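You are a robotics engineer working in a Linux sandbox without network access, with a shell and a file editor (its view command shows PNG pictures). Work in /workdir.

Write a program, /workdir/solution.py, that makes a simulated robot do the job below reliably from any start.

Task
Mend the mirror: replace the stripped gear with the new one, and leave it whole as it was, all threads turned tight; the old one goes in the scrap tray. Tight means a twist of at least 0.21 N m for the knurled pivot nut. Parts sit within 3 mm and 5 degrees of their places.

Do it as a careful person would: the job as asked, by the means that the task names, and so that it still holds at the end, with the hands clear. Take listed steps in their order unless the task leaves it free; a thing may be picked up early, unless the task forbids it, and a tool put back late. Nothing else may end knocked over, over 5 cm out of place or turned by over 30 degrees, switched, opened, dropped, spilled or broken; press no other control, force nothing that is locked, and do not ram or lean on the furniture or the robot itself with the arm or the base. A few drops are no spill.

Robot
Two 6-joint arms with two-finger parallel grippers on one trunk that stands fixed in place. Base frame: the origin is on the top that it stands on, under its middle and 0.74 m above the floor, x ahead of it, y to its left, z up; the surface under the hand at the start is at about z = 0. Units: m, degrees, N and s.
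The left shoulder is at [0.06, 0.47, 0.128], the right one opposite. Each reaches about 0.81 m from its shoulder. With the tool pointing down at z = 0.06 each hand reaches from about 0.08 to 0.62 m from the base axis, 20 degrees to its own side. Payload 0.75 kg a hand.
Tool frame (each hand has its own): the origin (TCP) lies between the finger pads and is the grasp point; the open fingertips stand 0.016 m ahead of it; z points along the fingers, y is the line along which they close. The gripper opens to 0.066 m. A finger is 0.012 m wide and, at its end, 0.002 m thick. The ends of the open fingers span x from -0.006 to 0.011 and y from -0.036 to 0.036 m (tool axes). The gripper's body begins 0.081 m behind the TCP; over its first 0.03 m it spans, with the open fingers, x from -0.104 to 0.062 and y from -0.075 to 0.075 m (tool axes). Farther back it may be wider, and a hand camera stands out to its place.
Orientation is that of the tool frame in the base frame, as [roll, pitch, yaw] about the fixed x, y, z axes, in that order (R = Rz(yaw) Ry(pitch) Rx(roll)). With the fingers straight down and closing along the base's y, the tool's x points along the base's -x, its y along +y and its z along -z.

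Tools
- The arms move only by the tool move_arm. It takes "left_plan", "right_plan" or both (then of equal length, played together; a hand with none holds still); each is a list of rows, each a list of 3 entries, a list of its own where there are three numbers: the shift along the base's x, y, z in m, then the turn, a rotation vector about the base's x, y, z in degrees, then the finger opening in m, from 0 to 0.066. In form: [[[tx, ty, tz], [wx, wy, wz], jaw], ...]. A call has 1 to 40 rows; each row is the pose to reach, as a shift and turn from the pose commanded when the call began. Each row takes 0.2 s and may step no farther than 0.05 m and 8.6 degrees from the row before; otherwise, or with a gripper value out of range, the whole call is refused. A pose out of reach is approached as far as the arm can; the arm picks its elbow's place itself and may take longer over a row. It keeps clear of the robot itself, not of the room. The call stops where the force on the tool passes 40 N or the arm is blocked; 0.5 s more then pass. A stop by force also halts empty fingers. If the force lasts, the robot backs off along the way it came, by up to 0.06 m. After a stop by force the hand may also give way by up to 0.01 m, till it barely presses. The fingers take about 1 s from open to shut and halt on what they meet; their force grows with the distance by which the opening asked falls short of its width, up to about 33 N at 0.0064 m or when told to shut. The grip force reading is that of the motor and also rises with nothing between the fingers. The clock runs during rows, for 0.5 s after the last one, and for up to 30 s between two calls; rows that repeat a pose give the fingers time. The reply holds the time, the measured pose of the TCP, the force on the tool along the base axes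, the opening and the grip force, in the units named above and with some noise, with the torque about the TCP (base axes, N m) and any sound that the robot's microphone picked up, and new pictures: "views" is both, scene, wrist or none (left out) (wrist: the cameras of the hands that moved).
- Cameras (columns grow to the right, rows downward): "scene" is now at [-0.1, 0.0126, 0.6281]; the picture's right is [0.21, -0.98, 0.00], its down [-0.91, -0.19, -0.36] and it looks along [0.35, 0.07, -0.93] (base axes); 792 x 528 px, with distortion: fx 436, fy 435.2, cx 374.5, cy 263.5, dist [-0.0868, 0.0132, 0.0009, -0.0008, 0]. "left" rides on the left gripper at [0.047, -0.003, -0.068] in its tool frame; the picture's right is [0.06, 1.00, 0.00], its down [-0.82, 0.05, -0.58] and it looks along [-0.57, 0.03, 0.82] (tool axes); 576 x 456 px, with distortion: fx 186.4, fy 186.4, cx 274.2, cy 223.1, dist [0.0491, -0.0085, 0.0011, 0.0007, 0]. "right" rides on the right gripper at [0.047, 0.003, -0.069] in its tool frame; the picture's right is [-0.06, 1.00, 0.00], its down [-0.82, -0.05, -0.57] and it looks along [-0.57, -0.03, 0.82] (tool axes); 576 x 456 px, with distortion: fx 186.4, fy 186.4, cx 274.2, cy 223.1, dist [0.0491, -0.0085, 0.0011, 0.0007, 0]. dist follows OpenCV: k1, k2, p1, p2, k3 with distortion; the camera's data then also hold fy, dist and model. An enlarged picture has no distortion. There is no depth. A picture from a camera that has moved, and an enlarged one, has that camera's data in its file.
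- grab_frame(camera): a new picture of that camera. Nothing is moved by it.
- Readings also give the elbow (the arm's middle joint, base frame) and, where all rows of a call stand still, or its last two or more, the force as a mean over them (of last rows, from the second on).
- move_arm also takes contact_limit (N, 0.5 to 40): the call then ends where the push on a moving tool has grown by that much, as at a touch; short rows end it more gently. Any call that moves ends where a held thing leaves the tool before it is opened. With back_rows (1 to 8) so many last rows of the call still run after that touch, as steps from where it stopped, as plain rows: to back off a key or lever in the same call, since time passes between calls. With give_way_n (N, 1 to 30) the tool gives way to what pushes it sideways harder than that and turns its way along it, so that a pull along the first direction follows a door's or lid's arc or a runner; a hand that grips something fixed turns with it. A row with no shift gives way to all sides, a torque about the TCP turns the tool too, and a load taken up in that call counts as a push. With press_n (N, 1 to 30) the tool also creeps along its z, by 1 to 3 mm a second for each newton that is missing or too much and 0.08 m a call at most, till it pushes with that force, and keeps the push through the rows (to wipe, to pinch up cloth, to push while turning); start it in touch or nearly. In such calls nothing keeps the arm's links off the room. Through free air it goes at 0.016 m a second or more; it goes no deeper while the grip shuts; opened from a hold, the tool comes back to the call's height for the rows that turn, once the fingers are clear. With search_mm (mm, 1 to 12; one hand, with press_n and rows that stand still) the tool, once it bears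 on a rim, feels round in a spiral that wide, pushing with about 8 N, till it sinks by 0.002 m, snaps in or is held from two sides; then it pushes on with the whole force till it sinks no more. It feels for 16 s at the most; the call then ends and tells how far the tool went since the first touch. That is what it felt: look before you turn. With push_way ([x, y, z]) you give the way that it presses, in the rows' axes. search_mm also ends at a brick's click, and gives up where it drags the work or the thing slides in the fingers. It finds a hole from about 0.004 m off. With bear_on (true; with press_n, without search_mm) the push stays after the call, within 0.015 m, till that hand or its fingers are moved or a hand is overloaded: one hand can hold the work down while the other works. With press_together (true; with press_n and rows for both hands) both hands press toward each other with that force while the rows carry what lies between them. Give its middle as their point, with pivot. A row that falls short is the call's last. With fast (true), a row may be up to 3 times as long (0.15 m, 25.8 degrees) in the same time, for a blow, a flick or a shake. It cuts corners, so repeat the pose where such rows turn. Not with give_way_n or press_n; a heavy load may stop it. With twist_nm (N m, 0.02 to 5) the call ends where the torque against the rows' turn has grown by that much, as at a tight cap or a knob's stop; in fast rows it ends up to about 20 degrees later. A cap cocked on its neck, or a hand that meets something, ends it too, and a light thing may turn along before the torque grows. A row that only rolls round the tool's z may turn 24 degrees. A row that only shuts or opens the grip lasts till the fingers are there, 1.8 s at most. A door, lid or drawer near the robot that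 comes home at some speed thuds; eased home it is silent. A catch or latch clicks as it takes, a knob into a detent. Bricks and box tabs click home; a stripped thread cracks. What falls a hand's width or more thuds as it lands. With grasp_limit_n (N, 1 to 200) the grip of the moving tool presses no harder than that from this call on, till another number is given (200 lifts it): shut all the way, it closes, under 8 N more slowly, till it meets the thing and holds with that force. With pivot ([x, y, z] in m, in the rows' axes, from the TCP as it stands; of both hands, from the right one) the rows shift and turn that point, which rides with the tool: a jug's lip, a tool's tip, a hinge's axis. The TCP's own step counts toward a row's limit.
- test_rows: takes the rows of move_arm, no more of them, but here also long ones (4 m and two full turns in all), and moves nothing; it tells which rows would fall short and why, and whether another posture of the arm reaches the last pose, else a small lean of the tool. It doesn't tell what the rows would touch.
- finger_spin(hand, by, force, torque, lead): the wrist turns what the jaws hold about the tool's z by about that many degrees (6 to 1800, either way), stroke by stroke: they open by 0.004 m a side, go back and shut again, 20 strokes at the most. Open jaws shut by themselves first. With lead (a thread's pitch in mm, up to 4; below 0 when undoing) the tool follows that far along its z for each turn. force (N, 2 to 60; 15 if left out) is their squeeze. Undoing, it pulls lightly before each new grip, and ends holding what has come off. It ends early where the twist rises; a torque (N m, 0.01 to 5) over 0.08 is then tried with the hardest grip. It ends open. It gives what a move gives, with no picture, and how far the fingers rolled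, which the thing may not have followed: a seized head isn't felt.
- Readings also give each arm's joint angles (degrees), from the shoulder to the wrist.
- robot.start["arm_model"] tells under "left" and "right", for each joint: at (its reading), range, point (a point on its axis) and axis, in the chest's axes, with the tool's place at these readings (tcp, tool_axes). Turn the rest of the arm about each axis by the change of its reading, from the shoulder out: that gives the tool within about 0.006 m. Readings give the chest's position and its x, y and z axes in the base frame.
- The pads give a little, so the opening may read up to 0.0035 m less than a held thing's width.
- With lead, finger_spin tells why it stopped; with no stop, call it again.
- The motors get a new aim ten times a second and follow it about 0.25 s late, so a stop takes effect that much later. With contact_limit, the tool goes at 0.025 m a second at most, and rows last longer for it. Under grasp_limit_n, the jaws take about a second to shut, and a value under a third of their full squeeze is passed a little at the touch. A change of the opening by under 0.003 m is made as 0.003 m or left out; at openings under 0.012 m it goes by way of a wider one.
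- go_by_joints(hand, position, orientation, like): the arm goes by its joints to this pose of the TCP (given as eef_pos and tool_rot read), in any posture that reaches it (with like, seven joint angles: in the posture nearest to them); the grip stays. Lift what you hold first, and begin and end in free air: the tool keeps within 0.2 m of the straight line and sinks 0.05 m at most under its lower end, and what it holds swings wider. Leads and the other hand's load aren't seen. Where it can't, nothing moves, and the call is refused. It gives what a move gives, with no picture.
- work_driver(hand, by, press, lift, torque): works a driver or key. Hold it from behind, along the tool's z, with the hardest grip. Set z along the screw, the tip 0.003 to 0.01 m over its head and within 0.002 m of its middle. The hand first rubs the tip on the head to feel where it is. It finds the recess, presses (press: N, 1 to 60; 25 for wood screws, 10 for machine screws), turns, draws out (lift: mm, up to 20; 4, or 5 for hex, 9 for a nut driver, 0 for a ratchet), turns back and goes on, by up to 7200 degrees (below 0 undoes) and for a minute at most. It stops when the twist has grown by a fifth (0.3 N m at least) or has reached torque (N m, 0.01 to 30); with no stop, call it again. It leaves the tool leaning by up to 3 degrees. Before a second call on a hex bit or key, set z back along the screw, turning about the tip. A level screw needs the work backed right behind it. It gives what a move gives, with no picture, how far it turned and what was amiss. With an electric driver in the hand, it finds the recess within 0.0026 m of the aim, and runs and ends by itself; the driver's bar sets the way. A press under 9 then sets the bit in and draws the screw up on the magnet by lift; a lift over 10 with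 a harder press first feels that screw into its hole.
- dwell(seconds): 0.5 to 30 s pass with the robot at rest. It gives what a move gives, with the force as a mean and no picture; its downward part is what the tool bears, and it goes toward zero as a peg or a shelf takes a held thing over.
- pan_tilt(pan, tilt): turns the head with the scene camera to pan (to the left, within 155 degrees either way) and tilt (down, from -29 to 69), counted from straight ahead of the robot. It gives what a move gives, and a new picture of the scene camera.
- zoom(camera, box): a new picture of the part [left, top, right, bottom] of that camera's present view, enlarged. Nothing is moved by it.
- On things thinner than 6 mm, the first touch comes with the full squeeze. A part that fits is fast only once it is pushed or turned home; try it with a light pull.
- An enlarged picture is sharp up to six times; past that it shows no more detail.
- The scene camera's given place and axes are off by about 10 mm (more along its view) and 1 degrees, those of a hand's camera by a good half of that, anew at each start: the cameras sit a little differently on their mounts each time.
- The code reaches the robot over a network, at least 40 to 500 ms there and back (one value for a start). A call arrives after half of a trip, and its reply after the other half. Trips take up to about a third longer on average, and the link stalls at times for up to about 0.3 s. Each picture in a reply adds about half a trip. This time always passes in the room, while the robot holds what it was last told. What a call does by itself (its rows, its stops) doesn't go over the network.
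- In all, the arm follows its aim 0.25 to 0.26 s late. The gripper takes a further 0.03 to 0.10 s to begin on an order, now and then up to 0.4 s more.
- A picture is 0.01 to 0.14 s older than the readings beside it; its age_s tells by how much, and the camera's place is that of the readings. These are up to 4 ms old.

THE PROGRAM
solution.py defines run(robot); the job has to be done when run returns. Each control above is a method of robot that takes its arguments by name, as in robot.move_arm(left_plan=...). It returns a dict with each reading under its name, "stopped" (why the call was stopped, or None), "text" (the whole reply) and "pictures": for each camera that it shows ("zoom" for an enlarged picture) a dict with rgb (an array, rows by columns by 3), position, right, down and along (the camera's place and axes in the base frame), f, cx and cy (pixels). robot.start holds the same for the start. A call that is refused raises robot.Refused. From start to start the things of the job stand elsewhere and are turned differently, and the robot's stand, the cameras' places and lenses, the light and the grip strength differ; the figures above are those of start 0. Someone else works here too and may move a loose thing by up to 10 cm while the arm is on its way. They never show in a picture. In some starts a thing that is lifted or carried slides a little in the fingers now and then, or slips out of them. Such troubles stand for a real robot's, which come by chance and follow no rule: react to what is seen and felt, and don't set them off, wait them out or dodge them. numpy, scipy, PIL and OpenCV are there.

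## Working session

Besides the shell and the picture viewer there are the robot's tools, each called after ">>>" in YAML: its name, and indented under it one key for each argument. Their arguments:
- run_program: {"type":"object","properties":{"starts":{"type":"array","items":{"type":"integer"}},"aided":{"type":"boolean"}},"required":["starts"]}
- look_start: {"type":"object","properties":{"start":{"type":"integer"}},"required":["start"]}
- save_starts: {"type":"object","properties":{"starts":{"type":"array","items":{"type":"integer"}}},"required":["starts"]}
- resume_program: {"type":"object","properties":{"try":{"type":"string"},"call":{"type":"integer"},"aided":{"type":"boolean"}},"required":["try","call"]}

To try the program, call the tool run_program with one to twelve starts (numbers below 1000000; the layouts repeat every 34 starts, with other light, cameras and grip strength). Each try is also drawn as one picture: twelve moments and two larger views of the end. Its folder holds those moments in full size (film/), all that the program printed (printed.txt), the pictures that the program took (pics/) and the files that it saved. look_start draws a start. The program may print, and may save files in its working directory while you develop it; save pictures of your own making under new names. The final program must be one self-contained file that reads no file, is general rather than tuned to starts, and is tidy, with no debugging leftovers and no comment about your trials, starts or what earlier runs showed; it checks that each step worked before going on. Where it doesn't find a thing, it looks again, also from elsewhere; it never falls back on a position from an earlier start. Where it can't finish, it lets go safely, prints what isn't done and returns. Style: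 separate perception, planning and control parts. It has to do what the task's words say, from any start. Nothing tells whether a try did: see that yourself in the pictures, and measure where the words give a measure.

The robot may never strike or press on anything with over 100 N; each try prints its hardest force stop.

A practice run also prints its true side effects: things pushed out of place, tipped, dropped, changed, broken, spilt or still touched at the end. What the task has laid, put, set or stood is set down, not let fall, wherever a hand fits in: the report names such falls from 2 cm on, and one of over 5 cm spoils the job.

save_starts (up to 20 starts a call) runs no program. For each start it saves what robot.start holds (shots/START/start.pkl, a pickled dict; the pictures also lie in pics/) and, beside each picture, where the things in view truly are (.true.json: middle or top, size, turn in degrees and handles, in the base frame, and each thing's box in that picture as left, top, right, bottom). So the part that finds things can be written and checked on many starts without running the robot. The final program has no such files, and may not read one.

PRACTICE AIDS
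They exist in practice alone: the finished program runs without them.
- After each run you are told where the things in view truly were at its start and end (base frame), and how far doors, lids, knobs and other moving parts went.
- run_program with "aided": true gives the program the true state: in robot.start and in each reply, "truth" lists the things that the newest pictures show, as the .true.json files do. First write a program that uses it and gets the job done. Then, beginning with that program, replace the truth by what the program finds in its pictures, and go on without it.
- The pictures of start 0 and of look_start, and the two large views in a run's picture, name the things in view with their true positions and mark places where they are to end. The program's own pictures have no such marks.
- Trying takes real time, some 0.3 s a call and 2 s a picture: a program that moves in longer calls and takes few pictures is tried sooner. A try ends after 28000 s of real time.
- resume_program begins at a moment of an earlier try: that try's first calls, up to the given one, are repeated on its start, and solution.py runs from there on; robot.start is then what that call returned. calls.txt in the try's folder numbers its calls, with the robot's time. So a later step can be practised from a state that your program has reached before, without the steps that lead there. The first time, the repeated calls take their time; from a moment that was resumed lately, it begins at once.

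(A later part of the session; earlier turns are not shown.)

```bash
cd /workdir && cat src/a_base.py src/b_things.py src/c1_edges.py
```

```text
"""Replace the stripped gear in a door mirror's fold drive.

The drive is a stack on a post (gear, thrust ring, spring, knurled nut) under a cover.
The arm on the post's side takes the stack apart and builds it up again with the new
gear; the old gear goes to the scrap tray, by way of the other arm where that is needed.

Parts of this file: geometry, the things, perception, planning, control, the job.
Units are metres, radians and newtons. Poses are 4 x 4 matrices.
"""
from contextlib import suppress
from copy import copy
from dataclasses import dataclass
from functools import partial
from itertools import product

import cv2
import numpy as np
from scipy import ndimage
from scipy.optimize import least_squares
from scipy.spatial import Delaunay
from scipy.spatial.transform import Rotation


class Trouble(Exception):
    """A step could not be done."""


# ======================================================================================
# Geometry
# ======================================================================================

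DEG = np.pi / 180
UP = np.array([0.0, 0.0, 1.0])


def turn(vector):
    """Rotation matrix of a rotation vector."""
    return cv2.Rodrigues(np.array(vector, float))[0]


def turn_vector(matrix):
    return Rotation.from_matrix(matrix).as_rotvec()


def about_z(angle):
    c, s = np.cos(angle), np.sin(angle)
    return np.array([[c, -s, 0], [s, c, 0], [0, 0, 1]])


def about_y(angle):
    c, s = np.cos(angle), np.sin(angle)
    return np.array([[c, 0, s], [0, 1, 0], [-s, 0, c]])


def pose(position=(0, 0, 0), axes=None):
    result = np.eye(4)
    result[:3, 3] = position
    if axes is not None:
        result[:3, :3] = axes
    return result


def inverse(frame):
    return pose(-frame[:3, :3].T @ frame[:3, 3], frame[:3, :3].T)


def place(frame, points):
    """Points given in a frame, seen from outside it."""
    return np.asarray(points, float) @ frame[:3, :3].T + frame[:3, 3]


def shifted(frame, shift):
    return pose(shift) @ frame


def raised(frame, height):
    return shifted(frame, height * UP)


def nudged(frame, step):
    """The frame turned about its origin by step[:3] and shifted by step[3:]."""
    return pose(frame[:3, 3] + step[3:], turn(step[:3]) @ frame[:3, :3])


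def spun(frame, angle, pivot):
    """The frame turned about the vertical through one of its own points."""
    middle = place(frame, pivot)
    return upright(middle, angle) @ shifted(frame, -middle)


def difference(frame, other):
    """The step that nudges the other frame onto this one."""
    return np.r_[turn_vector(frame[:3, :3] @ other[:3, :3].T), frame[:3, 3] - other[:3, 3]]


def upright(position, heading=0.0):
    return pose(position, about_z(heading))


def hanging(position, heading):
    """Tool pose with the fingers straight down and the tool's x along the heading."""
    return pose(position, about_z(heading) @ np.diag([1.0, -1.0, -1.0]))


def heading_of(frame):
    return np.arctan2(frame[1, 0], frame[0, 0])


def levelled(frame):
    """The frame stood upright on the table."""
    return upright(frame[:3, 3] * [1, 1, 0], heading_of(frame))


def tilt_of(frame):
    """Angle between the frame's z axis and the vertical, up or down."""
    return np.arccos(min(1.0, abs(frame[2, 2])))


def is_upright(frame):
    return frame[2, 2] > 0.7


def plumb_axis(frame):
    """Which of the frame's axes is nearest to the vertical, and whether it points up (1) or down (-1)."""
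    axis = int(np.argmax(abs(frame[2, :3])))
    return axis, np.sign(frame[2, axis])


def squared(frame):
    """The frame's axes, turned the least that makes one of them vertical."""
    axis, side = plumb_axis(frame)
    nearest = side * frame[:3, axis]
    return turn(unit(np.cross(nearest, UP)) * np.arccos(min(1.0, nearest[2]))) @ frame[:3, :3]


def unit(vectors):
    return vectors / np.maximum(np.linalg.norm(vectors, axis=-1, keepdims=True), 1e-12)


def length(vector):
    return float(np.linalg.norm(vector))


def grid(*axes):
    return np.stack(np.meshgrid(*axes, indexing="ij"), -1).reshape(-1, len(axes))


def rounded(points, radius):
    """Points on a ball round each of these points."""
    return (np.asarray(points)[:, None] + radius * unit(grid(*[[-1.0, 0.0, 1.0]] * 3))).reshape(-1, 3)


class Kinematics:
    """One arm's chain: base, shoulder, elbow, forearm roll, wrist pitch, tool roll."""

    UPPER_ARM, FOREARM, HAND, CRANK = 0.3059, 0.300, 0.1997, 11.25 * DEG
    LOW = np.array([-170, -100, 20, -170, 12, -170]) * DEG
    HIGH = np.array([170, 68, 172, 170, 123, 170]) * DEG

    def __init__(self, side):
        self.shoulder = np.array([0.06, 0.47 * side, 0.128])

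    def links(self, joints):
        """The elbow, the wrist and the tool's pose at these joint angles."""
        base = about_z(joints[0])
        forearm = base @ about_y(joints[1] + joints[2])
        axes = forearm @ about_z(joints[3]) @ about_y(joints[4]) @ about_z(joints[5])
        elbow = self.shoulder + self.UPPER_ARM * (base @ about_y(joints[1] + self.CRANK))[:, 2]
        wrist = elbow + self.FOREARM * forearm[:, 2]
        return elbow, wrist, pose(wrist + self.HAND * axes[:, 2], axes)

    def tool(self, joints):
        return self.links(joints)[2]

    def joints(self, tool):
        """Joint angles for a tool pose, elbow up; the arm is stretched if it is too far."""
        upper, fore = self.UPPER_ARM, self.FOREARM
        wrist = tool[:3, 3] - self.HAND * tool[:3, 2] - self.shoulder
        bend = np.arccos(np.clip((wrist @ wrist - upper**2 - fore**2) / (2 * upper * fore), -1, 1))
        lean = (np.arctan2(np.hypot(*wrist[:2]), wrist[2])
                - np.arctan2(fore * np.sin(bend), upper + fore * np.cos(bend)))
        base = np.arctan2(wrist[1], wrist[0])
        rest = (about_z(base) @ about_y(lean + bend)).T @ tool[:3, :3]
        return np.array([base, lean - self.CRANK, bend + self.CRANK,
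                         np.arctan2(rest[1, 2], rest[0, 2]), np.arccos(np.clip(rest[2, 2], -1, 1)),
                         np.arctan2(rest[2, 1], -rest[2, 0])])

    def allows(self, joints):
        return bool(np.all(joints > self.LOW) and np.all(joints < self.HIGH))


class Solid:
    """A box, or an upright cylinder, about the origin of its frame."""

    def __init__(self, frame, half, round_=False, bevel=0.0):
        self.frame, self.half, self.round, self.bevel = frame, np.array(half, float), round_, bevel

    @classmethod
    def box(cls, low, high, bevel=0.0):
        low, high = np.array(low, float), np.array(high, float)
        return cls(pose((low + high) / 2), (high - low) / 2, bevel=bevel)

    @classmethod
    def drum(cls, x, y, radius, bottom, top):
        return cls(pose([x, y, (bottom + top) / 2]), [radius, radius, (top - bottom) / 2], True)

    def moved(self, frame):
        return Solid(frame @ self.frame, self.half, self.round, self.bevel)

    def grown(self, margin):
        return Solid(self.frame, self.half + margin, self.round, self.bevel)

    @property
    def top(self):
        return self.frame[2, 3] + abs(self.frame[2, :3]) @ self.half

    @property
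    def corners(self):
        """Points whose convex hull is the solid."""
        if self.round:
            ends = [circle(self.half[0], height, 16)[:, :3] for height in (-self.half[2], self.half[2])]
            return place(self.frame, np.vstack(ends))
        core = grid(*np.c_[self.bevel - self.half, self.half - self.bevel])
        return place(self.frame, rounded(core, self.bevel))

    def distance(self, points):
        """Distance of each point from the surface, below zero inside."""
        local = (points - self.frame[:3, 3]) @ self.frame[:3, :3]
        if self.round:
            over = np.stack([np.hypot(local[..., 0], local[..., 1]), abs(local[..., 2])], -1)
            over = over - self.half[1:]
        else:
            over = abs(local) - self.half + self.bevel
        outside = np.linalg.norm(np.maximum(over, 0), axis=-1)
        return outside + np.minimum(over.max(-1), 0) - self.bevel

    def hides(self, eye, points, slack=0.0012):
        """Whether the solid stands between the eye and each point."""
        start = place(inverse(self.frame), eye)
        way = (points - eye) @ self.frame[:3, :3]
        way = np.where(abs(way) < 1e-9, 1e-9, way)
        near, far = (-self.half - start) / way, (self.half - start) / way
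        enter, leave = np.minimum(near, far).max(1), np.maximum(near, far).min(1)
        if self.round:
            a, b = (way[:, :2] ** 2).sum(1), way[:, :2] @ start[:2]
            root = np.sqrt(np.maximum(b * b - a * (start[:2] @ start[:2] - self.half[0] ** 2), 0))
            enter, leave = np.maximum(enter, (-b - root) / a), np.minimum(leave, (-b + root) / a)
        return (enter < np.minimum(leave, 1 - slack / np.linalg.norm(way, axis=1))) & (leave > 0)


# An outline is an array with one row per edge sample: the point, the edge's direction
# and a shade. Seen along the edge from the camera's side, shade 1 means darker on the
# left, -1 darker on the right, and 0 that it may be either.

def segment(start, end, count, shade=0):
    start, end = np.array(start, float), np.array(end, float)
    share = (np.arange(count)[:, None] + 0.5) / count
    return np.c_[start + share * (end - start), np.tile(unit(end - start), (count, 1)),
                 np.full(count, shade)]


def circle(radius, height, count, shade=0, middle=(0.0, 0.0)):
    angle = np.arange(count) * 2 * np.pi / count
    cos, sin, flat = np.cos(angle), np.sin(angle), np.zeros(count)
    return np.c_[middle[0] + radius * cos, middle[1] + radius * sin, flat + height,
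                 -sin, cos, flat, flat + shade]


def polygon(corners, spacing, shade=0, trim=0.0):
    """The sides of a closed polygon, leaving out a length at each corner."""
    corners = np.array(corners, float)
    sides = []
    for start, end in zip(corners, np.roll(corners, -1, 0)):
        cut = trim * unit(end - start)
        count = max(1, round((length(end - start) - 2 * trim) / spacing))
        sides.append(segment(start + cut, end - cut, count, shade))
    return np.vstack(sides)


def rectangle(x0, x1, half_y, height, spacing, shade=0, trim=0.0):
    corners = [(x0, -half_y, height), (x1, -half_y, height), (x1, half_y, height), (x0, half_y, height)]
    return polygon(corners, spacing, shade, trim)


def moved_outline(frame, outline):
    return np.c_[place(frame, outline[:, :3]), outline[:, 3:6] @ frame[:3, :3].T, outline[:, 6]]


def box_outline(box, eye, spacing, shade=1, creases=False):
    """The silhouette of a box with rounded edges, and its creases if they are wanted."""
    viewer, core, edges = place(inverse(box.frame), eye), box.half - box.bevel, []
    for along, first, second in ((0, 1, 2), (1, 2, 0), (2, 0, 1)):
        for signs in ((1, 1), (1, -1), (-1, 1), (-1, -1)):
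            corner, run = np.zeros(3), np.zeros(3)
            corner[[first, second]], run[along] = core[[first, second]] * signs, core[along]
            facing = viewer[[first, second]] * signs > box.half[[first, second]]
            count = max(1, round(2 * core[along] / spacing))
            if facing[0] != facing[1]:
                outward = unit(np.cross(run, viewer - corner))
                if outward @ corner < 0:
                    outward, run = -outward, -run
                corner = corner + box.bevel * outward
                edges.append(segment(corner - run, corner + run, count, shade))
            elif facing[0] and creases:
                edges.append(segment(corner - run, corner + run, max(1, count // 2)))
    return moved_outline(box.frame, np.vstack(edges))


def unhidden(outline, eye, solids):
    hidden = np.any([solid.hides(eye, outline[:, :3]) for solid in solids], 0)
    return outline[~hidden]


# ======================================================================================
# The things
# ======================================================================================

# The fingers, in the tool frame. They taper toward their tips, which touch first.
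WIDE_OPEN = 0.066
TIP_AHEAD, TIP_NEAR, TIP_FAR, TIP_THICKNESS = 0.016, 0.0087, -0.0011, 0.0019
FINGER_BACK = np.array([-0.362, 0.1016, -1.0])
FINGER_RIDGE = np.array([0.2024, 0.44, -1.0])


def finger_corners(gap, depth):
    """Corners of the cross-section of the finger on the +y side, this far behind its tip."""
    far, inner = TIP_FAR + depth * FINGER_BACK[0], gap / 2 + depth * FINGER_BACK[1]
    near, outer = TIP_NEAR + depth * FINGER_RIDGE[0], gap / 2 + TIP_THICKNESS + depth * FINGER_RIDGE[1]
    return np.array([[x, y, TIP_AHEAD - depth] for x in (far, near) for y in (inner, outer)])


def hand_points(gap):
    """Points on the fingers, the gripper's body and the camera."""
    fingers = [finger_corners(gap, depth) * [1, side, 1] for side in (-1, 1) for depth in np.arange(0, 0.09, 0.008)]
    back = [-0.081, -0.11, -0.14]
    return np.vstack([*fingers,
                      grid([0.035, 0.066], [-0.024, 0.0, 0.024], [-0.056, -0.08]),
                      grid([-0.036, 0.0, 0.036], np.linspace(-0.076, 0.076, 7), back),
                      grid(np.linspace(-0.104, 0.068, 8), [-0.034, 0.0, 0.034], back)])


ARM_RADIUS = 0.042
ROBOT_BODY = (Solid.drum(0.0, 0.0, 0.054, 0.0, 0.05), Solid.drum(0.0, 0.0, 0.040, 0.0, 0.11),
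              Solid.drum(-0.005, 0.0, 0.032, 0.0, 0.5), Solid.drum(-0.005, 0.0, 0.032, 0.5, 0.7),
              *(Solid.drum(0.06, y, radius, 0.0, top)
                for y in (-0.47, 0.47) for radius, top in ((0.108, 0.022), (0.088, 0.06), (0.066, 0.17))),
              *(Solid.box([-0.14, y - 0.06, 0.0], [0.0, y + 0.06, 0.11]) for y in (-0.47, 0.47)))

# The scrap tray. Its frame lies on the table under its middle, x along its length.
TRAY = Solid.box([-0.065, -0.050, 0.0], [0.065, 0.050, 0.028])
TRAY_FLOOR = 0.004
TRAY_BOTTOM = Solid.box([-0.065, -0.050, 0.0], [0.065, 0.050, TRAY_FLOOR])
TRAY_WALLS = (*(Solid.box([x - 0.002, -0.050, 0.0], [x + 0.002, 0.050, 0.028]) for x in (-0.063, 0.063)),
              *(Solid.box([-0.065, y - 0.002, 0.0], [0.065, y + 0.002, 0.028]) for y in (-0.048, 0.048)))

# The board with the repair leaflet. Its frame lies under the middle of its front edge, x toward its back.
BOARD_LEAN = 28 * DEG
BOARD = (Solid.box([-0.008, -0.22, 0.0], [0.04, 0.22, 0.305]).moved(pose(axes=about_y(BOARD_LEAN))),
         Solid.box([0.07, -0.22, 0.0], [0.20, 0.22, 0.14]))

# The mirror on its plate. Its frame lies on the table under the post, x toward the mirror's head.
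PLATE = Solid.box([-0.110, -0.062, 0.0], [0.1003, 0.062, 0.011])
BRACKET = Solid.box([-0.096, -0.058, 0.011], [-0.084, 0.058, 0.078])
SAIL = Solid.box([-0.084, -0.050, 0.011], [-0.064, 0.055, 0.080])
STALK = Solid.box([-0.070, -0.032, 0.011], [0.060, 0.032, 0.052])
CARRIER = Solid.box([-0.031, -0.0291, 0.052], [0.085, 0.0291, 0.0594])
RIM = Solid.box([-0.0247, -0.0246, 0.0594], [0.0535, 0.0246, 0.0668])
MOTOR = Solid.drum(0.0413, 0.0, 0.010, 0.06, 0.096)
HEAD = Solid.box([0.070, -0.038, 0.048], [0.275, 0.040, 0.170], bevel=0.02)
< truncated lines 370-398 >
...0, self.height)

    @property
    def points(self):
        """Points round its top and bottom edges."""
        if self is COVER:
            return grid(np.linspace(-0.043, 0.043, 5), [-0.028, 0.028], [0.0, self.height / 2, self.height])
        return np.vstack([circle(self.radius, height, 12)[:, :3] for height in (0.0, self.height)])

    @property
    def middle(self):
        return self.height / 2 * UP

    @property
    def phases(self):
        """The turns at which its outline has to be tried."""
        return np.arange(4) * np.pi / 2 / self.teeth if self.teeth else [0.0]

    @property
    def opening(self):
        """How far the fingers open to pass it."""
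        return min(WIDE_OPEN, 2 * self.radius + 0.018)

    @property
    def parting(self):
        """How far the fingers open to let go of it."""
        return min(WIDE_OPEN, 2 * self.radius + 0.009)

    @property
    def flip(self):
        """Its pose when it is turned over where it stands; all but the cover are the same either way up."""
        return pose(self.height * UP, np.diag([1.0, -1.0, -1.0]))

    @property
    def stances(self):
        """The axes with which it can rest, from upright to the farthest from that."""
        if self is COVER:
            return [*(about_y(angle * DEG) for angle in (0, 90, -90, 180)), turn([np.pi / 2, 0, 0])]
        return [np.eye(3), about_y(np.pi / 2)]

    @property
    def mounted(self):
        """Its pose in the mirror's frame."""
        return pose([0.016 if self is COVER else 0.0, 0.0, self.seat])

    def heights(self, frame):
        """How high its lowest and its highest point are at a pose."""
        heights = place(frame, self.points)[:, 2]
        return heights.min(), heights.max()

    def resting(self, spot, axes):
        """Its pose when it rests on a spot with these axes."""
        frame = pose(spot - axes @ self.middle, axes)
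        return raised(frame, spot[2] - self.heights(frame)[0])

    def is_pinched(self, grip):
        """Whether, at this pose in the tool's frame, it is held by a wall rather than across its width."""
        return self is COVER and abs(grip[1, 0]) > 0.7


OLD_GEAR = Part("stripped gear", 0.020, 0.015, 0.068, 0.005, 0.80, ((0.0091, 0.0),), 24)
NEW_GEAR = Part("new gear", 0.020, 0.015, 0.068, 0.005, 0.92, ((0.0091, 0.0),), 24)
RING = Part("thrust ring", 0.018, 0.010, 0.083, 0.003, 0.85,
            ((0.018, 0.0007), (0.0173, 0.0), (0.0095, 0.0), (0.0082, 0.001)))
SPRING = Part("pivot spring", 0.014, 0.024, 0.093, 0.011, 0.88, ((0.0138, 0.0015), (0.0108, 0.0015)))
NUT = Part("pivot nut", 0.016, 0.014, 0.1168, 0.003, 0.85,
           ((0.016, 0.0005), (0.0155, 0.0), (0.0072, 0.0), (0.0063, 0.0009)))
COVER = Part("drive cover", 0.028, 0.078, 0.0622, 0.050, 0.98)
COVER_WALL = 0.003

# ======================================================================================
# Perception
# ======================================================================================

class Shot:
    """A picture with its lens, the camera's pose, and a mask of what is not the robot's hand."""

    def __init__(self, picture, frame=None):
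        self.rgb = np.asarray(picture["rgb"])
        self.size = np.array(self.rgb.shape[1::-1])
        self.focal = np.array([picture["f"], picture.get("fy", picture["f"])], float)
        self.middle = np.array([picture["cx"], picture["cy"]], float)
        self.dist = np.array(picture.get("dist", np.zeros(5)), float)
        self.frame = self.given_frame(picture) if frame is None else frame
        self.free = np.ones(self.rgb.shape[:2], bool)
        level = max(60.0, float(np.percentile(self.rgb, 92)))
        self.tone = cv2.GaussianBlur(np.sqrt(self.rgb.astype(np.float32) / level + 0.01), (0, 0), 0.8)

    @staticmethod
    def given_frame(picture):
        left, _, right = np.linalg.svd(np.c_[picture["right"], picture["down"], picture["along"]])
        return pose(picture["position"], left @ right)

    @property
    def eye(self):
        return self.frame[:3, 3]

    def within(self, frame):
        """The same shot with its pose given in another frame."""
        shot = copy(self)
        shot.frame = inverse(frame) @ self.frame
        return shot

    def without(self, solids, margin=0.0):
        """The same shot with these solids left out."""
        shot = copy(self)
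        shot.mask_out(*(solid.grown(margin).corners for solid in solids))
        return shot

    def mask_out(self, *hulls):
        """Leave out the pixels that the convex hulls of these sets of points cover."""
        covered = np.zeros(self.free.shape, np.uint8)
        for points in hulls:
            if ((points - self.eye) @ self.frame[:3, 2]).min() > 0.005:
                corners = np.rint(np.clip(self.project(points), -3000, 3000)).astype(np.int32)
                cv2.fillConvexPoly(covered, cv2.convexHull(corners), 1)
        self.free = self.free & (cv2.dilate(covered, np.ones((7, 7), np.uint8)) == 0)

    def project(self, points):
        local = (np.asarray(points, float) - self.eye) @ self.frame[:3, :3]
        depth = np.maximum(local[..., 2], 1e-4)
        x, y = local[..., 0] / depth, local[..., 1] / depth
        if self.dist.any():
            k1, k2, p1, p2 = self.dist[:4]
            r = np.minimum(x * x + y * y, 5.0)
            gain = 1 + k1 * r + k2 * r * r
            x, y = (x * gain + 2 * p1 * x * y + p2 * (r + 2 * x * x),
                    y * gain + 2 * p2 * x * y + p1 * (r + 2 * y * y))
        return np.stack([x, y], -1) * self.focal + self.middle

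    def rays(self, pixels):
        lens = np.array([[self.focal[0], 0, self.middle[0]], [0, self.focal[1], self.middle[1]], [0, 0, 1]])
        flat = cv2.undistortPoints(np.array(pixels, float).reshape(-1, 1, 2), lens, self.dist).reshape(-1, 2)
        return np.c_[flat, np.ones(len(flat))] @ self.frame[:3, :3].T

    def on_level(self, pixels, height):
        """Where the pixels' rays meet a horizontal plane."""
        rays = self.rays(pixels)
        return self.eye + rays * ((height - self.eye[2]) / np.minimum(rays[:, 2], -1e-3))[:, None]

    def cells(self, pixels):
        """Row and column indices of pixels, held inside the picture."""
        whole = np.clip(np.rint(pixels), 0, self.size - 1).astype(int)
        return whole[..., 1], whole[..., 0]

    def shows(self, pixels, border=3):
        inside = np.all((pixels > border) & (pixels < self.size - 1 - border), -1)
        return inside & self.free[self.cells(pixels)]

    def sample(self, image, pixels):
        pixels = np.clip(pixels, -1e4, 1e4).astype(np.float32)
        return cv2.remap(image, pixels[..., 0], pixels[..., 1], cv2.INTER_LINEAR,
                         borderMode=cv2.BORDER_REPLICATE)

    def trace(self, outline):
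        """Pixels of an outline's samples, and the unit normals of its image there."""
        pixels = self.project(outline[:, :3])
        along = unit(self.project(outline[:, :3] + 1e-5 * outline[:, 3:6]) - pixels)
        return pixels, np.c_[-along[:, 1], along[:, 0]]

    def edges_near(self, pixels, normals, shades, reach):
        """For each pixel, the offset along its normal to the likeliest edge, and its strength."""
        steps = np.arange(-reach - 1, reach + 1.01, 0.5)
        along = np.c_[normals[:, 1], -normals[:, 0]]
        lines = pixels[:, None] + steps[:, None] * normals[:, None]
        profile = sum(self.sample(self.tone, lines + side * along[:, None]) for side in (-1.5, 0, 1.5)) / 3
        slope, steps = profile[:, 2:] - profile[:, :-2], steps[1:-1]
        strength = np.linalg.norm(slope, axis=2)
        strength[slope.sum(2) * shades[:, None] < 0] = 0
        peak = np.zeros(strength.shape, bool)
        peak[:, 1:-1] = (strength[:, 1:-1] >= strength[:, 2:]) & (strength[:, 1:-1] > strength[:, :-2])
        merit = np.sqrt(strength) * np.exp(-0.5 * (steps / (0.7 * reach)) ** 2) * peak
        best = np.clip(merit.argmax(1), 1, len(steps) - 2)
        rows = np.arange(len(best))
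        before, at, after = (strength[rows, best + k] for k in (-1, 0, 1))
        refine = 0.25 * (before - after) / np.minimum(before - 2 * at + after, -1e-9)
        return steps[best] + np.clip(refine, -0.5, 0.5), at * peak[rows, best]

    def slopes(self, blur):
        """Brightness gradient of the picture, softly capped, for a search that tolerates offsets."""
        grey = cv2.GaussianBlur(self.tone.mean(2), (0, 0), blur)
        slope = np.stack([cv2.Sobel(grey, cv2.CV_32F, 1, 0), cv2.Sobel(grey, cv2.CV_32F, 0, 1)], -1)
        slope *= blur / 8
        return slope / (np.linalg.norm(slope, axis=2, keepdims=True) + 0.03) * self.free[..., None]


@dataclass
class Fit:
    """A pose found in pictures; support is the share of the visible outline that lies on edges."""
    frame: np.ndarray
    support: float
    seen: int

    @property
    def merit(self):
        return self.support * self.seen / (self.seen + 20)


FAINTEST_EDGE = 0.02


def visible_edges(shot, outline_of, frame):
    """The samples of a thing's outline that the shot can show: outline, pixels and normals."""
    outline = moved_outline(frame, outline_of(place(inverse(frame), shot.eye)))
    pixels, normals = shot.trace(outline)
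    shown = shot.shows(pixels)
    return outline[shown], pixels[shown], normals[shown]


def fit_outline(views, start, spread, reaches, expected=None):
    """Refine a pose until the outlines lie on the pictures' edges.

    views holds (shot, outline_of) pairs, where outline_of gives the outline that an eye
    at some place in the thing's frame sees. spread is how far the pose may be from the
    expected one, in turn and shift; reaches are the search widths in pixels, round by round.
    """
    frame, expected = start, start if expected is None else expected
    stiffness = np.diag(np.asarray(spread, float) ** -2)
    hits = []
    for reach in reaches:
        slopes, offsets, hits = [], [], []
        for shot, outline_of in views:
            outline, pixels, normals = visible_edges(shot, outline_of, frame)
            if not len(outline):
                continue
            offset, strength = shot.edges_near(pixels, normals, outline[:, 6], reach)
            found = strength > FAINTEST_EDGE
            pull = np.stack([((shot.project(outline[:, :3] + 1e-5 * axis) - pixels) * normals).sum(1)
                             for axis in np.eye(3)], 1) / 1e-5
            slopes.append(np.c_[np.cross(outline[:, :3] - frame[:3, 3], pull), pull][found])
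            offsets.append(offset[found])
            hits.append(found & (abs(offset) < 1.2))
        if not slopes:
            return Fit(frame, 0.0, 0)
        slopes, offsets, step = np.vstack(slopes), np.concatenate(offsets), np.zeros(6)
        away = difference(frame, expected)
        for scale in np.maximum(reach * np.array([0.5, 0.35, 0.25, 0.2]), 0.5):
            weights = 1 / (1 + ((offsets - slopes @ step) / scale) ** 2) / (2 * scale) ** 2
            step = np.linalg.solve(slopes.T @ (weights[:, None] * slopes) + stiffness,
                                   slopes.T @ (weights * offsets) - stiffness @ away)
        frame = nudged(frame, step)
    hits = np.concatenate(hits)
    return Fit(frame, float(hits.mean()), len(hits))


def best_shifts(shot, outline_of, frame, shifts, count, blur=2.0, slopes=None):
    """The few shifts of a pose, far apart in the picture, at which its outline best meets edges."""
    outline = moved_outline(frame, outline_of(place(inverse(frame), shot.eye)))
    outline = outline[::max(1, len(outline) // 160)]
    normals = shot.trace(outline)[1]
    pixels = shot.project(outline[None, :, :3] + shifts[:, None])
    slopes = shot.slopes(blur) if slopes is None else slopes
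    across = (slopes[shot.cells(pixels)] * normals).sum(2)
    shown = shot.shows(pixels)
    merits = (np.where(outline[:, 6] == 0, 0.6 * abs(across), across * outline[:, 6]) * shown).sum(1)
    merits = merits / (shown.sum(1) + 0.25 * len(outline))
    probes, chosen = pixels[:, ::len(outline) // 6], []
    for _ in range(count):
        best = int(merits.argmax())
        chosen.append((float(merits[best]), shifted(frame, shifts[best])))
        merits = np.where(abs(probes - probes[best]).max((1, 2)) < 2.5 * blur, -1, merits)
    return chosen


def search_outline(shot, outline_of, guesses, within, spread, blur=2.5):
    """Fits of an outline, best first, within some distance sideways and in height of any of several guesses."""
    step = max(within[0] / 40, 0.8 * blur * length(shot.eye - guesses[0][:3, 3]) / shot.focal[0])
    across = np.arange(-within[0], within[0] + step / 2, step)
    shifts, slopes = grid(across, across, np.unique([-within[1], 0, within[1]])), shot.slopes(blur)
    starts = [start for guess in guesses for start in best_shifts(shot, outline_of, guess, shifts, 2, blur, slopes)]
    starts.sort(key=lambda start: -start[0])
    fits = [fit_outline([(shot, outline_of)], start, spread, (10, 7, 5, 3, 2, 2)) for _, start in starts[:6]]
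    return sorted(fits, key=lambda fit: -fit.merit)


# ---- The hand as its own camera sees it ----------------------------------------------

def finger_outline(gap):
    """The fingers' edges against the background, in the tool frame."""
    edges = []
    for side in (-1, 1):
        near = np.array([TIP_NEAR, side * gap / 2, TIP_AHEAD])
        far = np.array([TIP_FAR, side * gap / 2, TIP_AHEAD])
        back, ridge = FINGER_BACK * [1, side, 1], FINGER_RIDGE * [1, side, 1]
        outer = near + [0, side * TIP_THICKNESS, 0]
        edges += [segment(near - [0.001, 0, 0], far + [0.001, 0, 0], 8, side),
                  segment(far + 0.001 * back, far + 0.045 * back, 30, side),
                  segment(outer + 0.001 * ridge, outer + 0.025 * ridge, 24, -side)]
    return np.vstack(edges)


def mask_fingers(shot, tool, gap):
    slices = [np.vstack([finger_corners(gap, depth), finger_corners(gap, depth + 0.005)])
              for depth in np.arange(0, 0.061, 0.005)]
    shot.mask_out(*(place(tool, corners * [1, side, 1]) for corners in slices for side in (-1, 1)))


def find_fingers(shots, gaps):
    """Where the tool frame truly lies, from shots whose poses are given in the supposed tool frame."""
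    views = [(shot, lambda eye, gap=gap: finger_outline(gap)) for shot, gap in zip(shots, gaps)]
    across = np.arange(-0.016, 0.0161, 0.001)
    shifts = grid(across, across, np.arange(-0.028, 0.0281, 0.002)) @ shots[0].frame[:3, :3].T
    starts = [start for view in views for _, start in best_shifts(*view, np.eye(4), shifts, 4, blur=3.0)]
    best = Fit(np.eye(4), 0.0, 0)
    for _ in range(3):
        fits = [fit_outline(views, start, [0.012] * 3 + [0.01] * 3, (14, 10, 7, 5, 3, 2, 2), np.eye(4))
                for start in starts]
        best = max([best, *fits], key=lambda fit: fit.support)
        starts = [shifted(best.frame, step) for step in 0.003 * np.vstack([np.eye(3), -np.eye(3)])]
    return best
```

```bash
cd /workdir && cat src/c2_models.py
```

```text
# ---- The mirror and its parts --------------------------------------------------------

def part_outline(part, eye, teeth=True):
    """The edges of a part that an eye at this place in its frame sees."""
    if part is COVER:
        return box_outline(part.body, eye, 0.002)
    if eye[2] < part.height / 2:
        return moved_outline(part.flip, part_outline(part, place(part.flip, eye), teeth))
    core = Solid.drum(0.0, 0.0, part.radius - 0.0004, 0.0, part.height - 0.0008)
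    rise = (eye[2] - part.height) / np.hypot(*eye[:2]).clip(1e-6)
    edges = []
    for radius, depth in part.rims if rise > 0.1 else ():
        rim = circle(radius, part.height - depth, 48)
        if depth > 0.0 and part is not SPRING:
            facing = unit(rim[:, :2]) @ unit(eye[:2]) * (1 if radius > 0.012 else -1)
            rim = rim[facing > -0.3]
        edges.append(rim)
    if part.teeth and rise > 0.5:
        return np.vstack(edges + [teeth_outline(part) if teeth else circle(part.radius - 0.001, part.height, 48)])
    if part.teeth or rise <= 0.1:
        edges.append(unhidden(circle(part.radius, part.height - 0.0005, 64), eye, [core]))
    edges.append(unhidden(circle(part.radius, 0.0005, 64), eye, [core]))
    if np.hypot(*eye[:2]) > 1.2 * part.radius:
        for side in (-1, 1):
            angle = np.arctan2(eye[1], eye[0]) + side * np.arccos(part.radius / np.hypot(*eye[:2]))
            foot = about_z(angle) @ [part.radius, 0, 0]
            edges.append(segment(foot, foot + part.height * UP, round(part.height / 0.002)))
    return np.vstack(edges)


def teeth_outline(gear):
    pitch = 2 * np.pi / gear.teeth
    tooth = ((0.0179, -0.36), (0.0202, -0.14), (0.0202, 0.14), (0.0179, 0.36))
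    return polygon([about_z((index + share) * pitch) @ [radius, 0, gear.height]
                    for index in range(gear.teeth) for radius, share in tooth], 0.002)


def mirror_outline(eye, mounted):
    """The edges of the mirror's plate and drive that an eye sees, with these parts on it."""
    corners = np.array([about_z(angle) @ [0, 0.0058, 0] for angle in np.arange(6) * 60 * DEG])
    edges = [box_outline(PLATE, eye, 0.005), box_outline(BRACKET, eye, 0.005, creases=True)]
    edges += [polygon(bolt + corners, 0.002, 1) for bolt in BOLTS]
    solids = [*MIRROR_BODY, *(part.body.moved(part.mounted) for part in mounted if part is not COVER)]
    if COVER in mounted:
        cover = COVER.body.moved(COVER.mounted)
        outline = box_outline(cover, eye, 0.003)
        edges.append(outline[outline[:, 2] > 0.075])
        solids.append(Solid(cover.frame, cover.half - 0.002))
    else:
        deck = rectangle(-0.031, 0.060, 0.0291, 0.0594, 0.004)
        edges += [deck[deck[:, 0] < 0.059],
                  rectangle(-0.0247, 0.0535, 0.0246, 0.0668, 0.004),
                  rectangle(-0.0217, 0.0519, 0.0218, 0.0668, 0.004),
                  circle(POST_RADIUS, POST_TOP, 24)]
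    return unhidden(np.vstack(edges), eye, solids)


def fit_part(shots, part, start, spread, reaches, expected=None):
    """Refine a part's pose; the teeth of a gear are tried in several positions."""
    views = [(shot, lambda eye: part_outline(part, eye)) for shot in shots]
    expected = start if expected is None else expected
    fits = [fit_outline(views, start @ upright([0, 0, 0], phase), spread, reaches,
                        expected @ upright([0, 0, 0], phase)) for phase in part.phases]
    return max(fits, key=lambda fit: fit.support)


def face_tones(shot, cover, axis, side):
    """The picture's tones on one face of the cover at this pose; None if too little of that face shows."""
    body = COVER.body.moved(cover)
    points, eye = grid(*[np.linspace(-0.75, 0.75, 7)] * 3) * body.half, place(inverse(body.frame), shot.eye)
    points[:, axis] = side * body.half[axis]
    pixels = shot.project(place(body.frame, points))
    pixels = pixels[shot.shows(pixels)]
    if len(pixels) < 0.2 * len(points) or side * eye[axis] - body.half[axis] < 0.1 * length(eye):
        return None
    return shot.tone[shot.cells(pixels)].mean(1)


def has_plain_top(shot, cover):
    """Whether the uppermost face of the cover at this pose is all of one tone, as it has to be."""
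    tones = face_tones(shot, cover, *plumb_axis(cover))
    return tones is not None and np.ptp(np.percentile(tones, [5, 95])) < 0.15


def is_reversed(shot, cover):
    """Whether the cover's black hollow shows where this pose has its top, or its top where the hollow should be."""
    for side in (1, -1):
        tones = face_tones(shot, cover, 2, side)
        if tones is not None:
            return (np.median(tones) < 0.25) == (side > 0)
    return False


def best_fit(fits, guess):
    return max(fits, key=lambda fit: fit.merit, default=Fit(guess, 0.0, 0))


def fits_near(shot, part, guesses, within, tilt):
    """Fits of a part within some distance of any of several guesses, which may be tilted by some angle."""
    spread = [tilt, tilt, 0.1, 0.02, 0.02, 0.008]
    rough = search_outline(shot, partial(part_outline, part, teeth=False), guesses, (within, 0.008), spread)
    starts = [guesses[0], *(fit.frame for fit in rough)]
    fits = [fit_part([shot], part, start, spread, (10, 7, 5, 3, 2, 2)) for start in starts]
    return [fit for fit in fits if part is not COVER or has_plain_top(shot, fit.frame)]


def find_part(shot, part, guess, within):
    """The best fit of a part near a guess, which also tells how and at what height it rests."""
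    askew = not np.allclose(squared(guess), guess[:3, :3], atol=1e-4)
    rolled = part is not COVER and not is_upright(guess)
    turns = sorted(np.arange(-75, 91, 15) * DEG, key=abs) if rolled or part is COVER else [0.0]
    guesses = [spun(guess, angle, part.middle) for angle in turns]
    height, lowest = place(guess, part.middle)[2], -0.022 if rolled else -0.009
    best = best_fit([fit for fit in fits_near(shot, part, guesses, within, 0.1 if askew or rolled else 0.02)
                     if lowest < place(fit.frame, part.middle)[2] - height < 0.013], guess)
    if part is COVER and best.seen and is_reversed(shot, best.frame):
        best.frame = best.frame @ part.flip
    middle, axes = place(best.frame, part.middle), best.frame[:3, :3] if askew else squared(best.frame)
    if rolled:
        # From the side, a part's size tells its distance badly; the surface under it tells more.
        middle = shot.on_level(shot.project(middle), height)[0]
    return Fit(pose(middle - axes @ part.middle, axes), best.support, best.seen)


def green_share(shot, points):
    return Colours(shot).green[shot.cells(shot.project(points))].mean()


def convincing(shot, part, fit):
    """A fit's pose if it is good enough to be the part, else None. The spring is told by its colour as well."""
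    if part is SPRING:
        coils = place(fit.frame, part.middle + 0.85 * (part.points - part.middle))
        note("green", float(green_share(shot, coils)))
        return fit.frame if fit.merit > 0.5 * part.likeness and green_share(shot, coils) > 0.35 else None
    return fit.frame if fit.merit > 0.68 * part.likeness else None


def recognise(shot, part, spot, within):
    """A part's pose if it shows near a spot, in any of the ways that it can rest; else None."""
    fits = []
    for stance in part.stances:
        fits.append(find_part(shot, part, part.resting(spot, stance), within))
        note("search", part.name, fits[-1], part.resting(spot, stance), spot)
        if fits[-1].merit > 0.8 * part.likeness:
            break
    return convincing(shot, part, best_fit(fits, None))


def find_on_plate(shot, mirror, part):
    """A part's pose if it stands on the mirror's plate beside the drive; else None."""
    spots = place(mirror, grid([-0.04, 0.0, 0.04, 0.08], [-0.05, 0.05], [PLATE.top]))
    best = best_fit([find_part(shot, part, upright(spot), 0.02) for spot in spots], mirror)
    note("on plate", part.name, best)
    return convincing(shot, part, best)


def find_loose_cover(shot, mirror):
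    """The cover's pose if it has come down on the drive, however askew; else None."""
    seat = mirror @ raised(COVER.mounted, 0.006)
    tips = [np.zeros(3), *(15 * DEG * np.vstack([np.eye(3)[:2], -np.eye(3)[:2]]))]
    guesses = [seat @ pose(0.06 * length(tip) * UP, about_z(angle) @ turn(tip))
               for tip in tips for angle in np.array([0, -15, 15, -30, 30]) * DEG]
    fit = best_fit(fits_near(shot, COVER, guesses, 0.03, 0.1), seat)
    note("loose cover", fit, seat)
    return fit.frame if fit.support > 0.62 else None


def fit_held(shot, part, grip):
    """A held part's pose, from a shot given in the tool's frame; between the pads it may slide and swing."""
    spread = [0.012, 0.05, 0.05, 0.004, 0.0005, 0.004]
    fit = fit_part([shot], part, grip, spread, (12, 8, 6, 4, 3, 2))
    slides = grid(np.arange(-0.008, 0.0081, 0.0005), [0.0], np.arange(-0.008, 0.0081, 0.001))
    for swing in np.array([0, -8, 8, -16, 16]) * DEG:
        if fit.support > 0.62:
            break
        swung = nudged(grip, np.array([0, swing, 0, 0, 0, 0]))
        for _, start in best_shifts(shot, lambda eye: part_outline(part, eye, teeth=False), swung, slides, 2, 3.0):
            other = fit_part([shot], part, start, spread, (8, 6, 4, 3, 2))
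            fit = other if other.support > fit.support + 0.04 else fit
    return fit


SEATED_WITHIN = 0.003


def shows_spring_top(shot, mirror):
    """Whether the green of the spring's top coil shows all round the post."""
    coil = unhidden(circle(0.0123, SPRING.seat + 0.021, 36), place(inverse(mirror), shot.eye), [THREAD])
    return green_share(shot, place(mirror, coil[:, :3])) > 0.65


def height_on_post(shot, mirror, part):
    """How high a part sits on the post, going by the edges of its top; None if it does not show there."""
    def top_outline(eye, height):
        outline = part_outline(part, eye)
        post = [solid.moved(pose([0, 0, -height])) for solid in (SHANK, THREAD)]
        return outline if part is COVER else unhidden(outline[outline[:, 2] > part.height - 0.002], eye, post)

    if part in (SPRING, NUT) and shows_spring_top(shot, mirror):
        return SPRING.seat if part is SPRING else None
    if part is SPRING:
        return None
    spread = [0.03] * 3 + [0.003] * 3 if part is COVER else [0.005, 0.005, 0.1, 0.0007, 0.0007, 0.002]
    matches = [(0.0, None)]
    for height, phase in product(np.arange(part.seat, POST_TOP + 0.001, 0.003), part.phases):
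        start = mirror @ raised(part.mounted, height - part.seat) @ upright([0, 0, 0], phase)
        fit = fit_outline([(shot, partial(top_outline, height=height))], start, spread, (12, 8, 5, 3, 2, 2))
        found, share = inverse(mirror) @ fit.frame, fit.support * min(1.0, fit.seen / 40)
        if length((found - part.mounted)[:2, 3]) < 0.004:
            seated = abs(found[2, 3] - part.seat) < SEATED_WITHIN and share > 0.55
            matches.append((1.4 * share, part.seat) if seated else (share, found[2, 3]))
    share, height = max(matches, key=lambda match: match[0])
    note("on post", part.name, share, height and round(1e3 * (height - part.seat), 1))
    return height if share > (0.3 if part is NUT else 0.75) else None


def fit_mirror(shots, start, mounted):
    views = [(shot, lambda eye: mirror_outline(eye, mounted)) for shot in shots]
    return fit_outline(views, start, [0.03] * 3 + [0.015] * 3, (10, 7, 5, 3, 2, 2))


def find_mirror(shot, guess, mounted, tilt):
    """The best fit of the mirror within a few centimetres of a guess, which may be tilted by some angle."""
    outline_of, spread = partial(mirror_outline, mounted=mounted), [tilt, tilt, 0.03] + [0.015] * 3
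    guesses = [guess @ upright([0, 0, 0], angle * DEG) for angle in (-6, -3, 0, 3, 6)]
    fit = search_outline(shot, outline_of, guesses, (0.05, 0.02), spread)[0]
    for _ in range(3 if tilt > DEG else 0):
        starts = [nudged(fit.frame, 1.5 * tilt * sign * axis) for axis in np.eye(6)[:2] for sign in (-1, 1)]
        others = [fit_outline([(shot, outline_of)], start, spread, (14, 10, 7, 5, 3, 2, 2)) for start in starts]
        fit = max([fit, *others], key=lambda other: other.support)
    return fit
```

```bash
cd /workdir && cat src/c3_scene.py
```

```text
# ---- The bench as a whole ------------------------------------------------------------

WORK_AREA = grid(np.arange(-0.06, 0.481, 0.02), np.arange(-0.44, 0.441, 0.02), [0.0])


class Colours:
    """Masks of a wide view's pixels, told apart by how their colour differs from the table's."""

    def __init__(self, shot):
        logs = np.log(cv2.GaussianBlur(shot.rgb.astype(np.float32), (0, 0), 1.0) + 8)
        pixels = shot.project(WORK_AREA[WORK_AREA[:, 0] < 0.3])
        pixels = pixels[shot.shows(pixels)]
        samples = logs[shot.cells(pixels)] if len(pixels) > 30 else logs.reshape(-1, 3)
        samples = samples[samples.sum(1) >= np.median(samples.sum(1))]
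        red, green, blue = np.moveaxis(logs - np.median(samples, 0), 2, 0)
        warmth, light = red - blue, (red + green + blue) / 3
        shadowed = cv2.morphologyEx(light, cv2.MORPH_BLACKHAT, np.ones((9, 9))) > 0.22
        self.table = (warmth > -0.11) & (warmth < 0.25) & (light > -0.75) & ~shadowed
        self.print = (cv2.dilate(((warmth < -0.11) & (light > -0.35)).astype(np.uint8), np.ones((5, 5))) > 0) & shadowed
        self.blue = (red - green < -0.3) & (blue > green)
        self.red = red - green > 0.7
        self.gold = (warmth > 0.45) & (green - blue > 1.2 * (red - green))
        self.green = (green - red > 0.3) & (green - blue > 0.05)


def blobs(shot, mask, height):
    """The patches of a mask near the work area, largest first, each as its area and its points on a level."""
    labels, _ = ndimage.label(mask & shot.free)
    found = []
    for index, box in enumerate(ndimage.find_objects(labels), 1):
        rows, columns = np.nonzero(labels[box] == index)
        if len(rows) >= 6:
            pixels = np.c_[columns + box[1].start, rows + box[0].start]
            points = shot.on_level(pixels[::1 + len(rows) // 500], height)
            way = points.mean(0) - shot.eye
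            area = len(rows) * (way @ shot.frame[:3, 2]) ** 3 / abs(way[2]) / shot.focal.prod()
            if np.all(abs(points.mean(0) - WORK_AREA.mean(0)) < [0.42, 0.62, 1.0]):
                found.append((float(area), points))
    return sorted(found, key=lambda blob: -blob[0])


def best_match(shot, places, headings, probes):
    """Of many poses on the table, the one at which sets of a thing's points best lie on their masks.

    probes gives, for a pose, the pairs of points and mask. Returns the share that match, and the pose.
    """
    best = (0.0, None)
    for heading in headings:
        shares = []
        for points, mask in probes(upright(places.mean(0), heading)):
            pixels = shot.project(places[:, None] + points @ about_z(heading).T)
            shown = shot.shows(pixels)
            shares.append((mask[shot.cells(pixels)] & shown).sum(1) / (shown.sum(1) + 2))
        shares = np.mean(shares, 0)
        if shares.max() > best[0]:
            best = (float(shares.max()), upright(places[shares.argmax()], heading))
    return best


def spot_mirror(shot, mounted):
    """The mirror's pose in a wide view, found by way of its blue head; None if it does not show."""
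    fits = []
    for area, points in blobs(shot, Colours(shot).blue, 0.14)[:2]:
        long_way = np.linalg.svd(points - points.mean(0), full_matrices=False)[2][0]
        for way in (long_way, -long_way) if area > 0.002 else ():
            guess = upright(points.mean(0) * [1, 1, 0] - 0.17 * way, np.arctan2(way[1], way[0]))
            fits.append(find_mirror(shot, guess, mounted, 0.012))
    best = max(fits, key=lambda fit: fit.support, default=None)
    note("spot mirror", [round(f.support, 2) for f in fits])
    return best.frame if best and best.support > 0.45 else None


def spot_tray(shot, mirror):
    """The red tray's pose, or None. The mirror's head is left out, since it reflects the tray."""
    red, shot = Colours(shot).red, shot.without([HEAD.moved(mirror)])

    def probes(frame):
        eye = place(inverse(frame), shot.eye)
        return [(box_outline(Solid(TRAY.frame, TRAY.half + [margin, margin, 0]), eye, 0.007)[:, :3], mask)
                for margin, mask in ((-0.014, red), (-0.006, red), (0.004, ~red), (0.012, ~red))]

    patches = [points for area, points in blobs(shot, red, 0.02) if area > 0.001]
    if not patches:
        return None
    across = np.arange(-0.056, 0.057, 0.008)
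    _, frame = best_match(shot, patches[0].mean(0) * [1, 1, 0] + grid(across, across, [0.0]),
                          np.arange(0, 180, 10) * DEG, probes)
    share, frame = best_match(shot, frame[:3, 3] + grid(across, across, [0.0]) / 4,
                              heading_of(frame) + np.arange(-9, 10, 3) * DEG, probes)
    note("spot tray", share)
    return frame if share > 0.75 else None


def board_outline(eye):
    """The edges of the leaflet and the lines between its panels."""
    across = [segment([0, -0.21, z], [0, 0.21, z], count) for z, count in ((0.0, 60), (0.142, 30))]
    upward = [segment([0, y, 0], [0, y, 0.25], 40 if abs(y) > 0.2 else 15) for y in (-0.21, -0.103, 0, 0.103, 0.21)]
    return moved_outline(pose(axes=about_y(BOARD_LEAN)), np.vstack(across + upward))


def spot_board(shot, mirror):
    """The pose of the leaflet's board beside the mirror, or None: a printed sheet with table round its foot."""
    colours, shot = Colours(shot), shot.without([*ROBOT_BODY, HEAD.moved(mirror)], 0.005)
    sheet = (cv2.dilate(colours.print.astype(np.uint8), np.ones((35, 35))) > 0) & ~colours.table
    across, heights = np.linspace(-0.2, 0.2, 9), [0.01, 0.05, 0.1, 0.15]
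    inside = grid([0.0], across, heights) @ about_y(-BOARD_LEAN)
    outside = np.vstack([grid([0.0], [-0.225, 0.225], heights) @ about_y(-BOARD_LEAN), grid([-0.015], across, [0.0])])
    matches = []
    for side in (-1, 1):
        places = place(mirror, grid(np.arange(-0.35, 0.351, 0.01), side * np.arange(0.08, 0.5, 0.01), [0.0]))
        matches.append(best_match(shot, places, heading_of(mirror) + side * np.arange(60, 121, 4) * DEG,
                                  lambda frame: [(inside, sheet), (outside, colours.table)]))
    share, frame = max(matches, key=lambda match: match[0])
    note("spot board", [round(m[0], 2) for m in matches])
    if share < 0.65:
        return None
    guesses = [frame @ upright([0, 0, 0], angle) for angle in np.arange(-14, 15, 2) * DEG]
    fit = search_outline(shot, board_outline, guesses, (0.07, 0.0), [0.02, 0.02, 0.05, 0.02, 0.02, 0.003], 2.0)[0]
    note("board", fit, frame)
    return levelled(fit.frame)


def spot_bare_table(shot, solids):
    """For each place of the work area: 1 if it is bare table, -1 if something unknown shows there, 0 if it is hidden."""
    table = cv2.morphologyEx(Colours(shot).table.astype(np.uint8), cv2.MORPH_CLOSE, np.ones((3, 3))) > 0
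    around = np.vstack([circle(radius, 0.0, 14)[:, :3] for radius in (0.008, 0.020, 0.032)])
    pixels = shot.project(WORK_AREA[:, None] + around)
    shown = shot.without(solids, 0.012).shows(pixels)
    return np.where((shown & ~table[shot.cells(pixels)]).any(1), -1, shown.all(1))


def spot_likely_places(shot, part, solids):
    """Places, likeliest first, where a wide view shows something like a part apart from the known solids."""
    colours = Colours(shot)
    strange = cv2.morphologyEx((~colours.table).astype(np.uint8), cv2.MORPH_CLOSE, np.ones((7, 7))) > 0
    mask = {NEW_GEAR: colours.gold, SPRING: colours.green}.get(part, strange)
    size = 4 * part.body.half[0] * part.body.half[1]
    found = [(abs(np.log(area / size)) + np.ptp(points, axis=0).max() / np.sqrt(area), points.mean(0))
             for area, points in blobs(shot.without(solids, 0.004), mask, part.height / 2) if 0.08 < area / size < 4]
    return [middle * [1, 1, 0] for _, middle in sorted(found, key=lambda blob: blob[0])]
```

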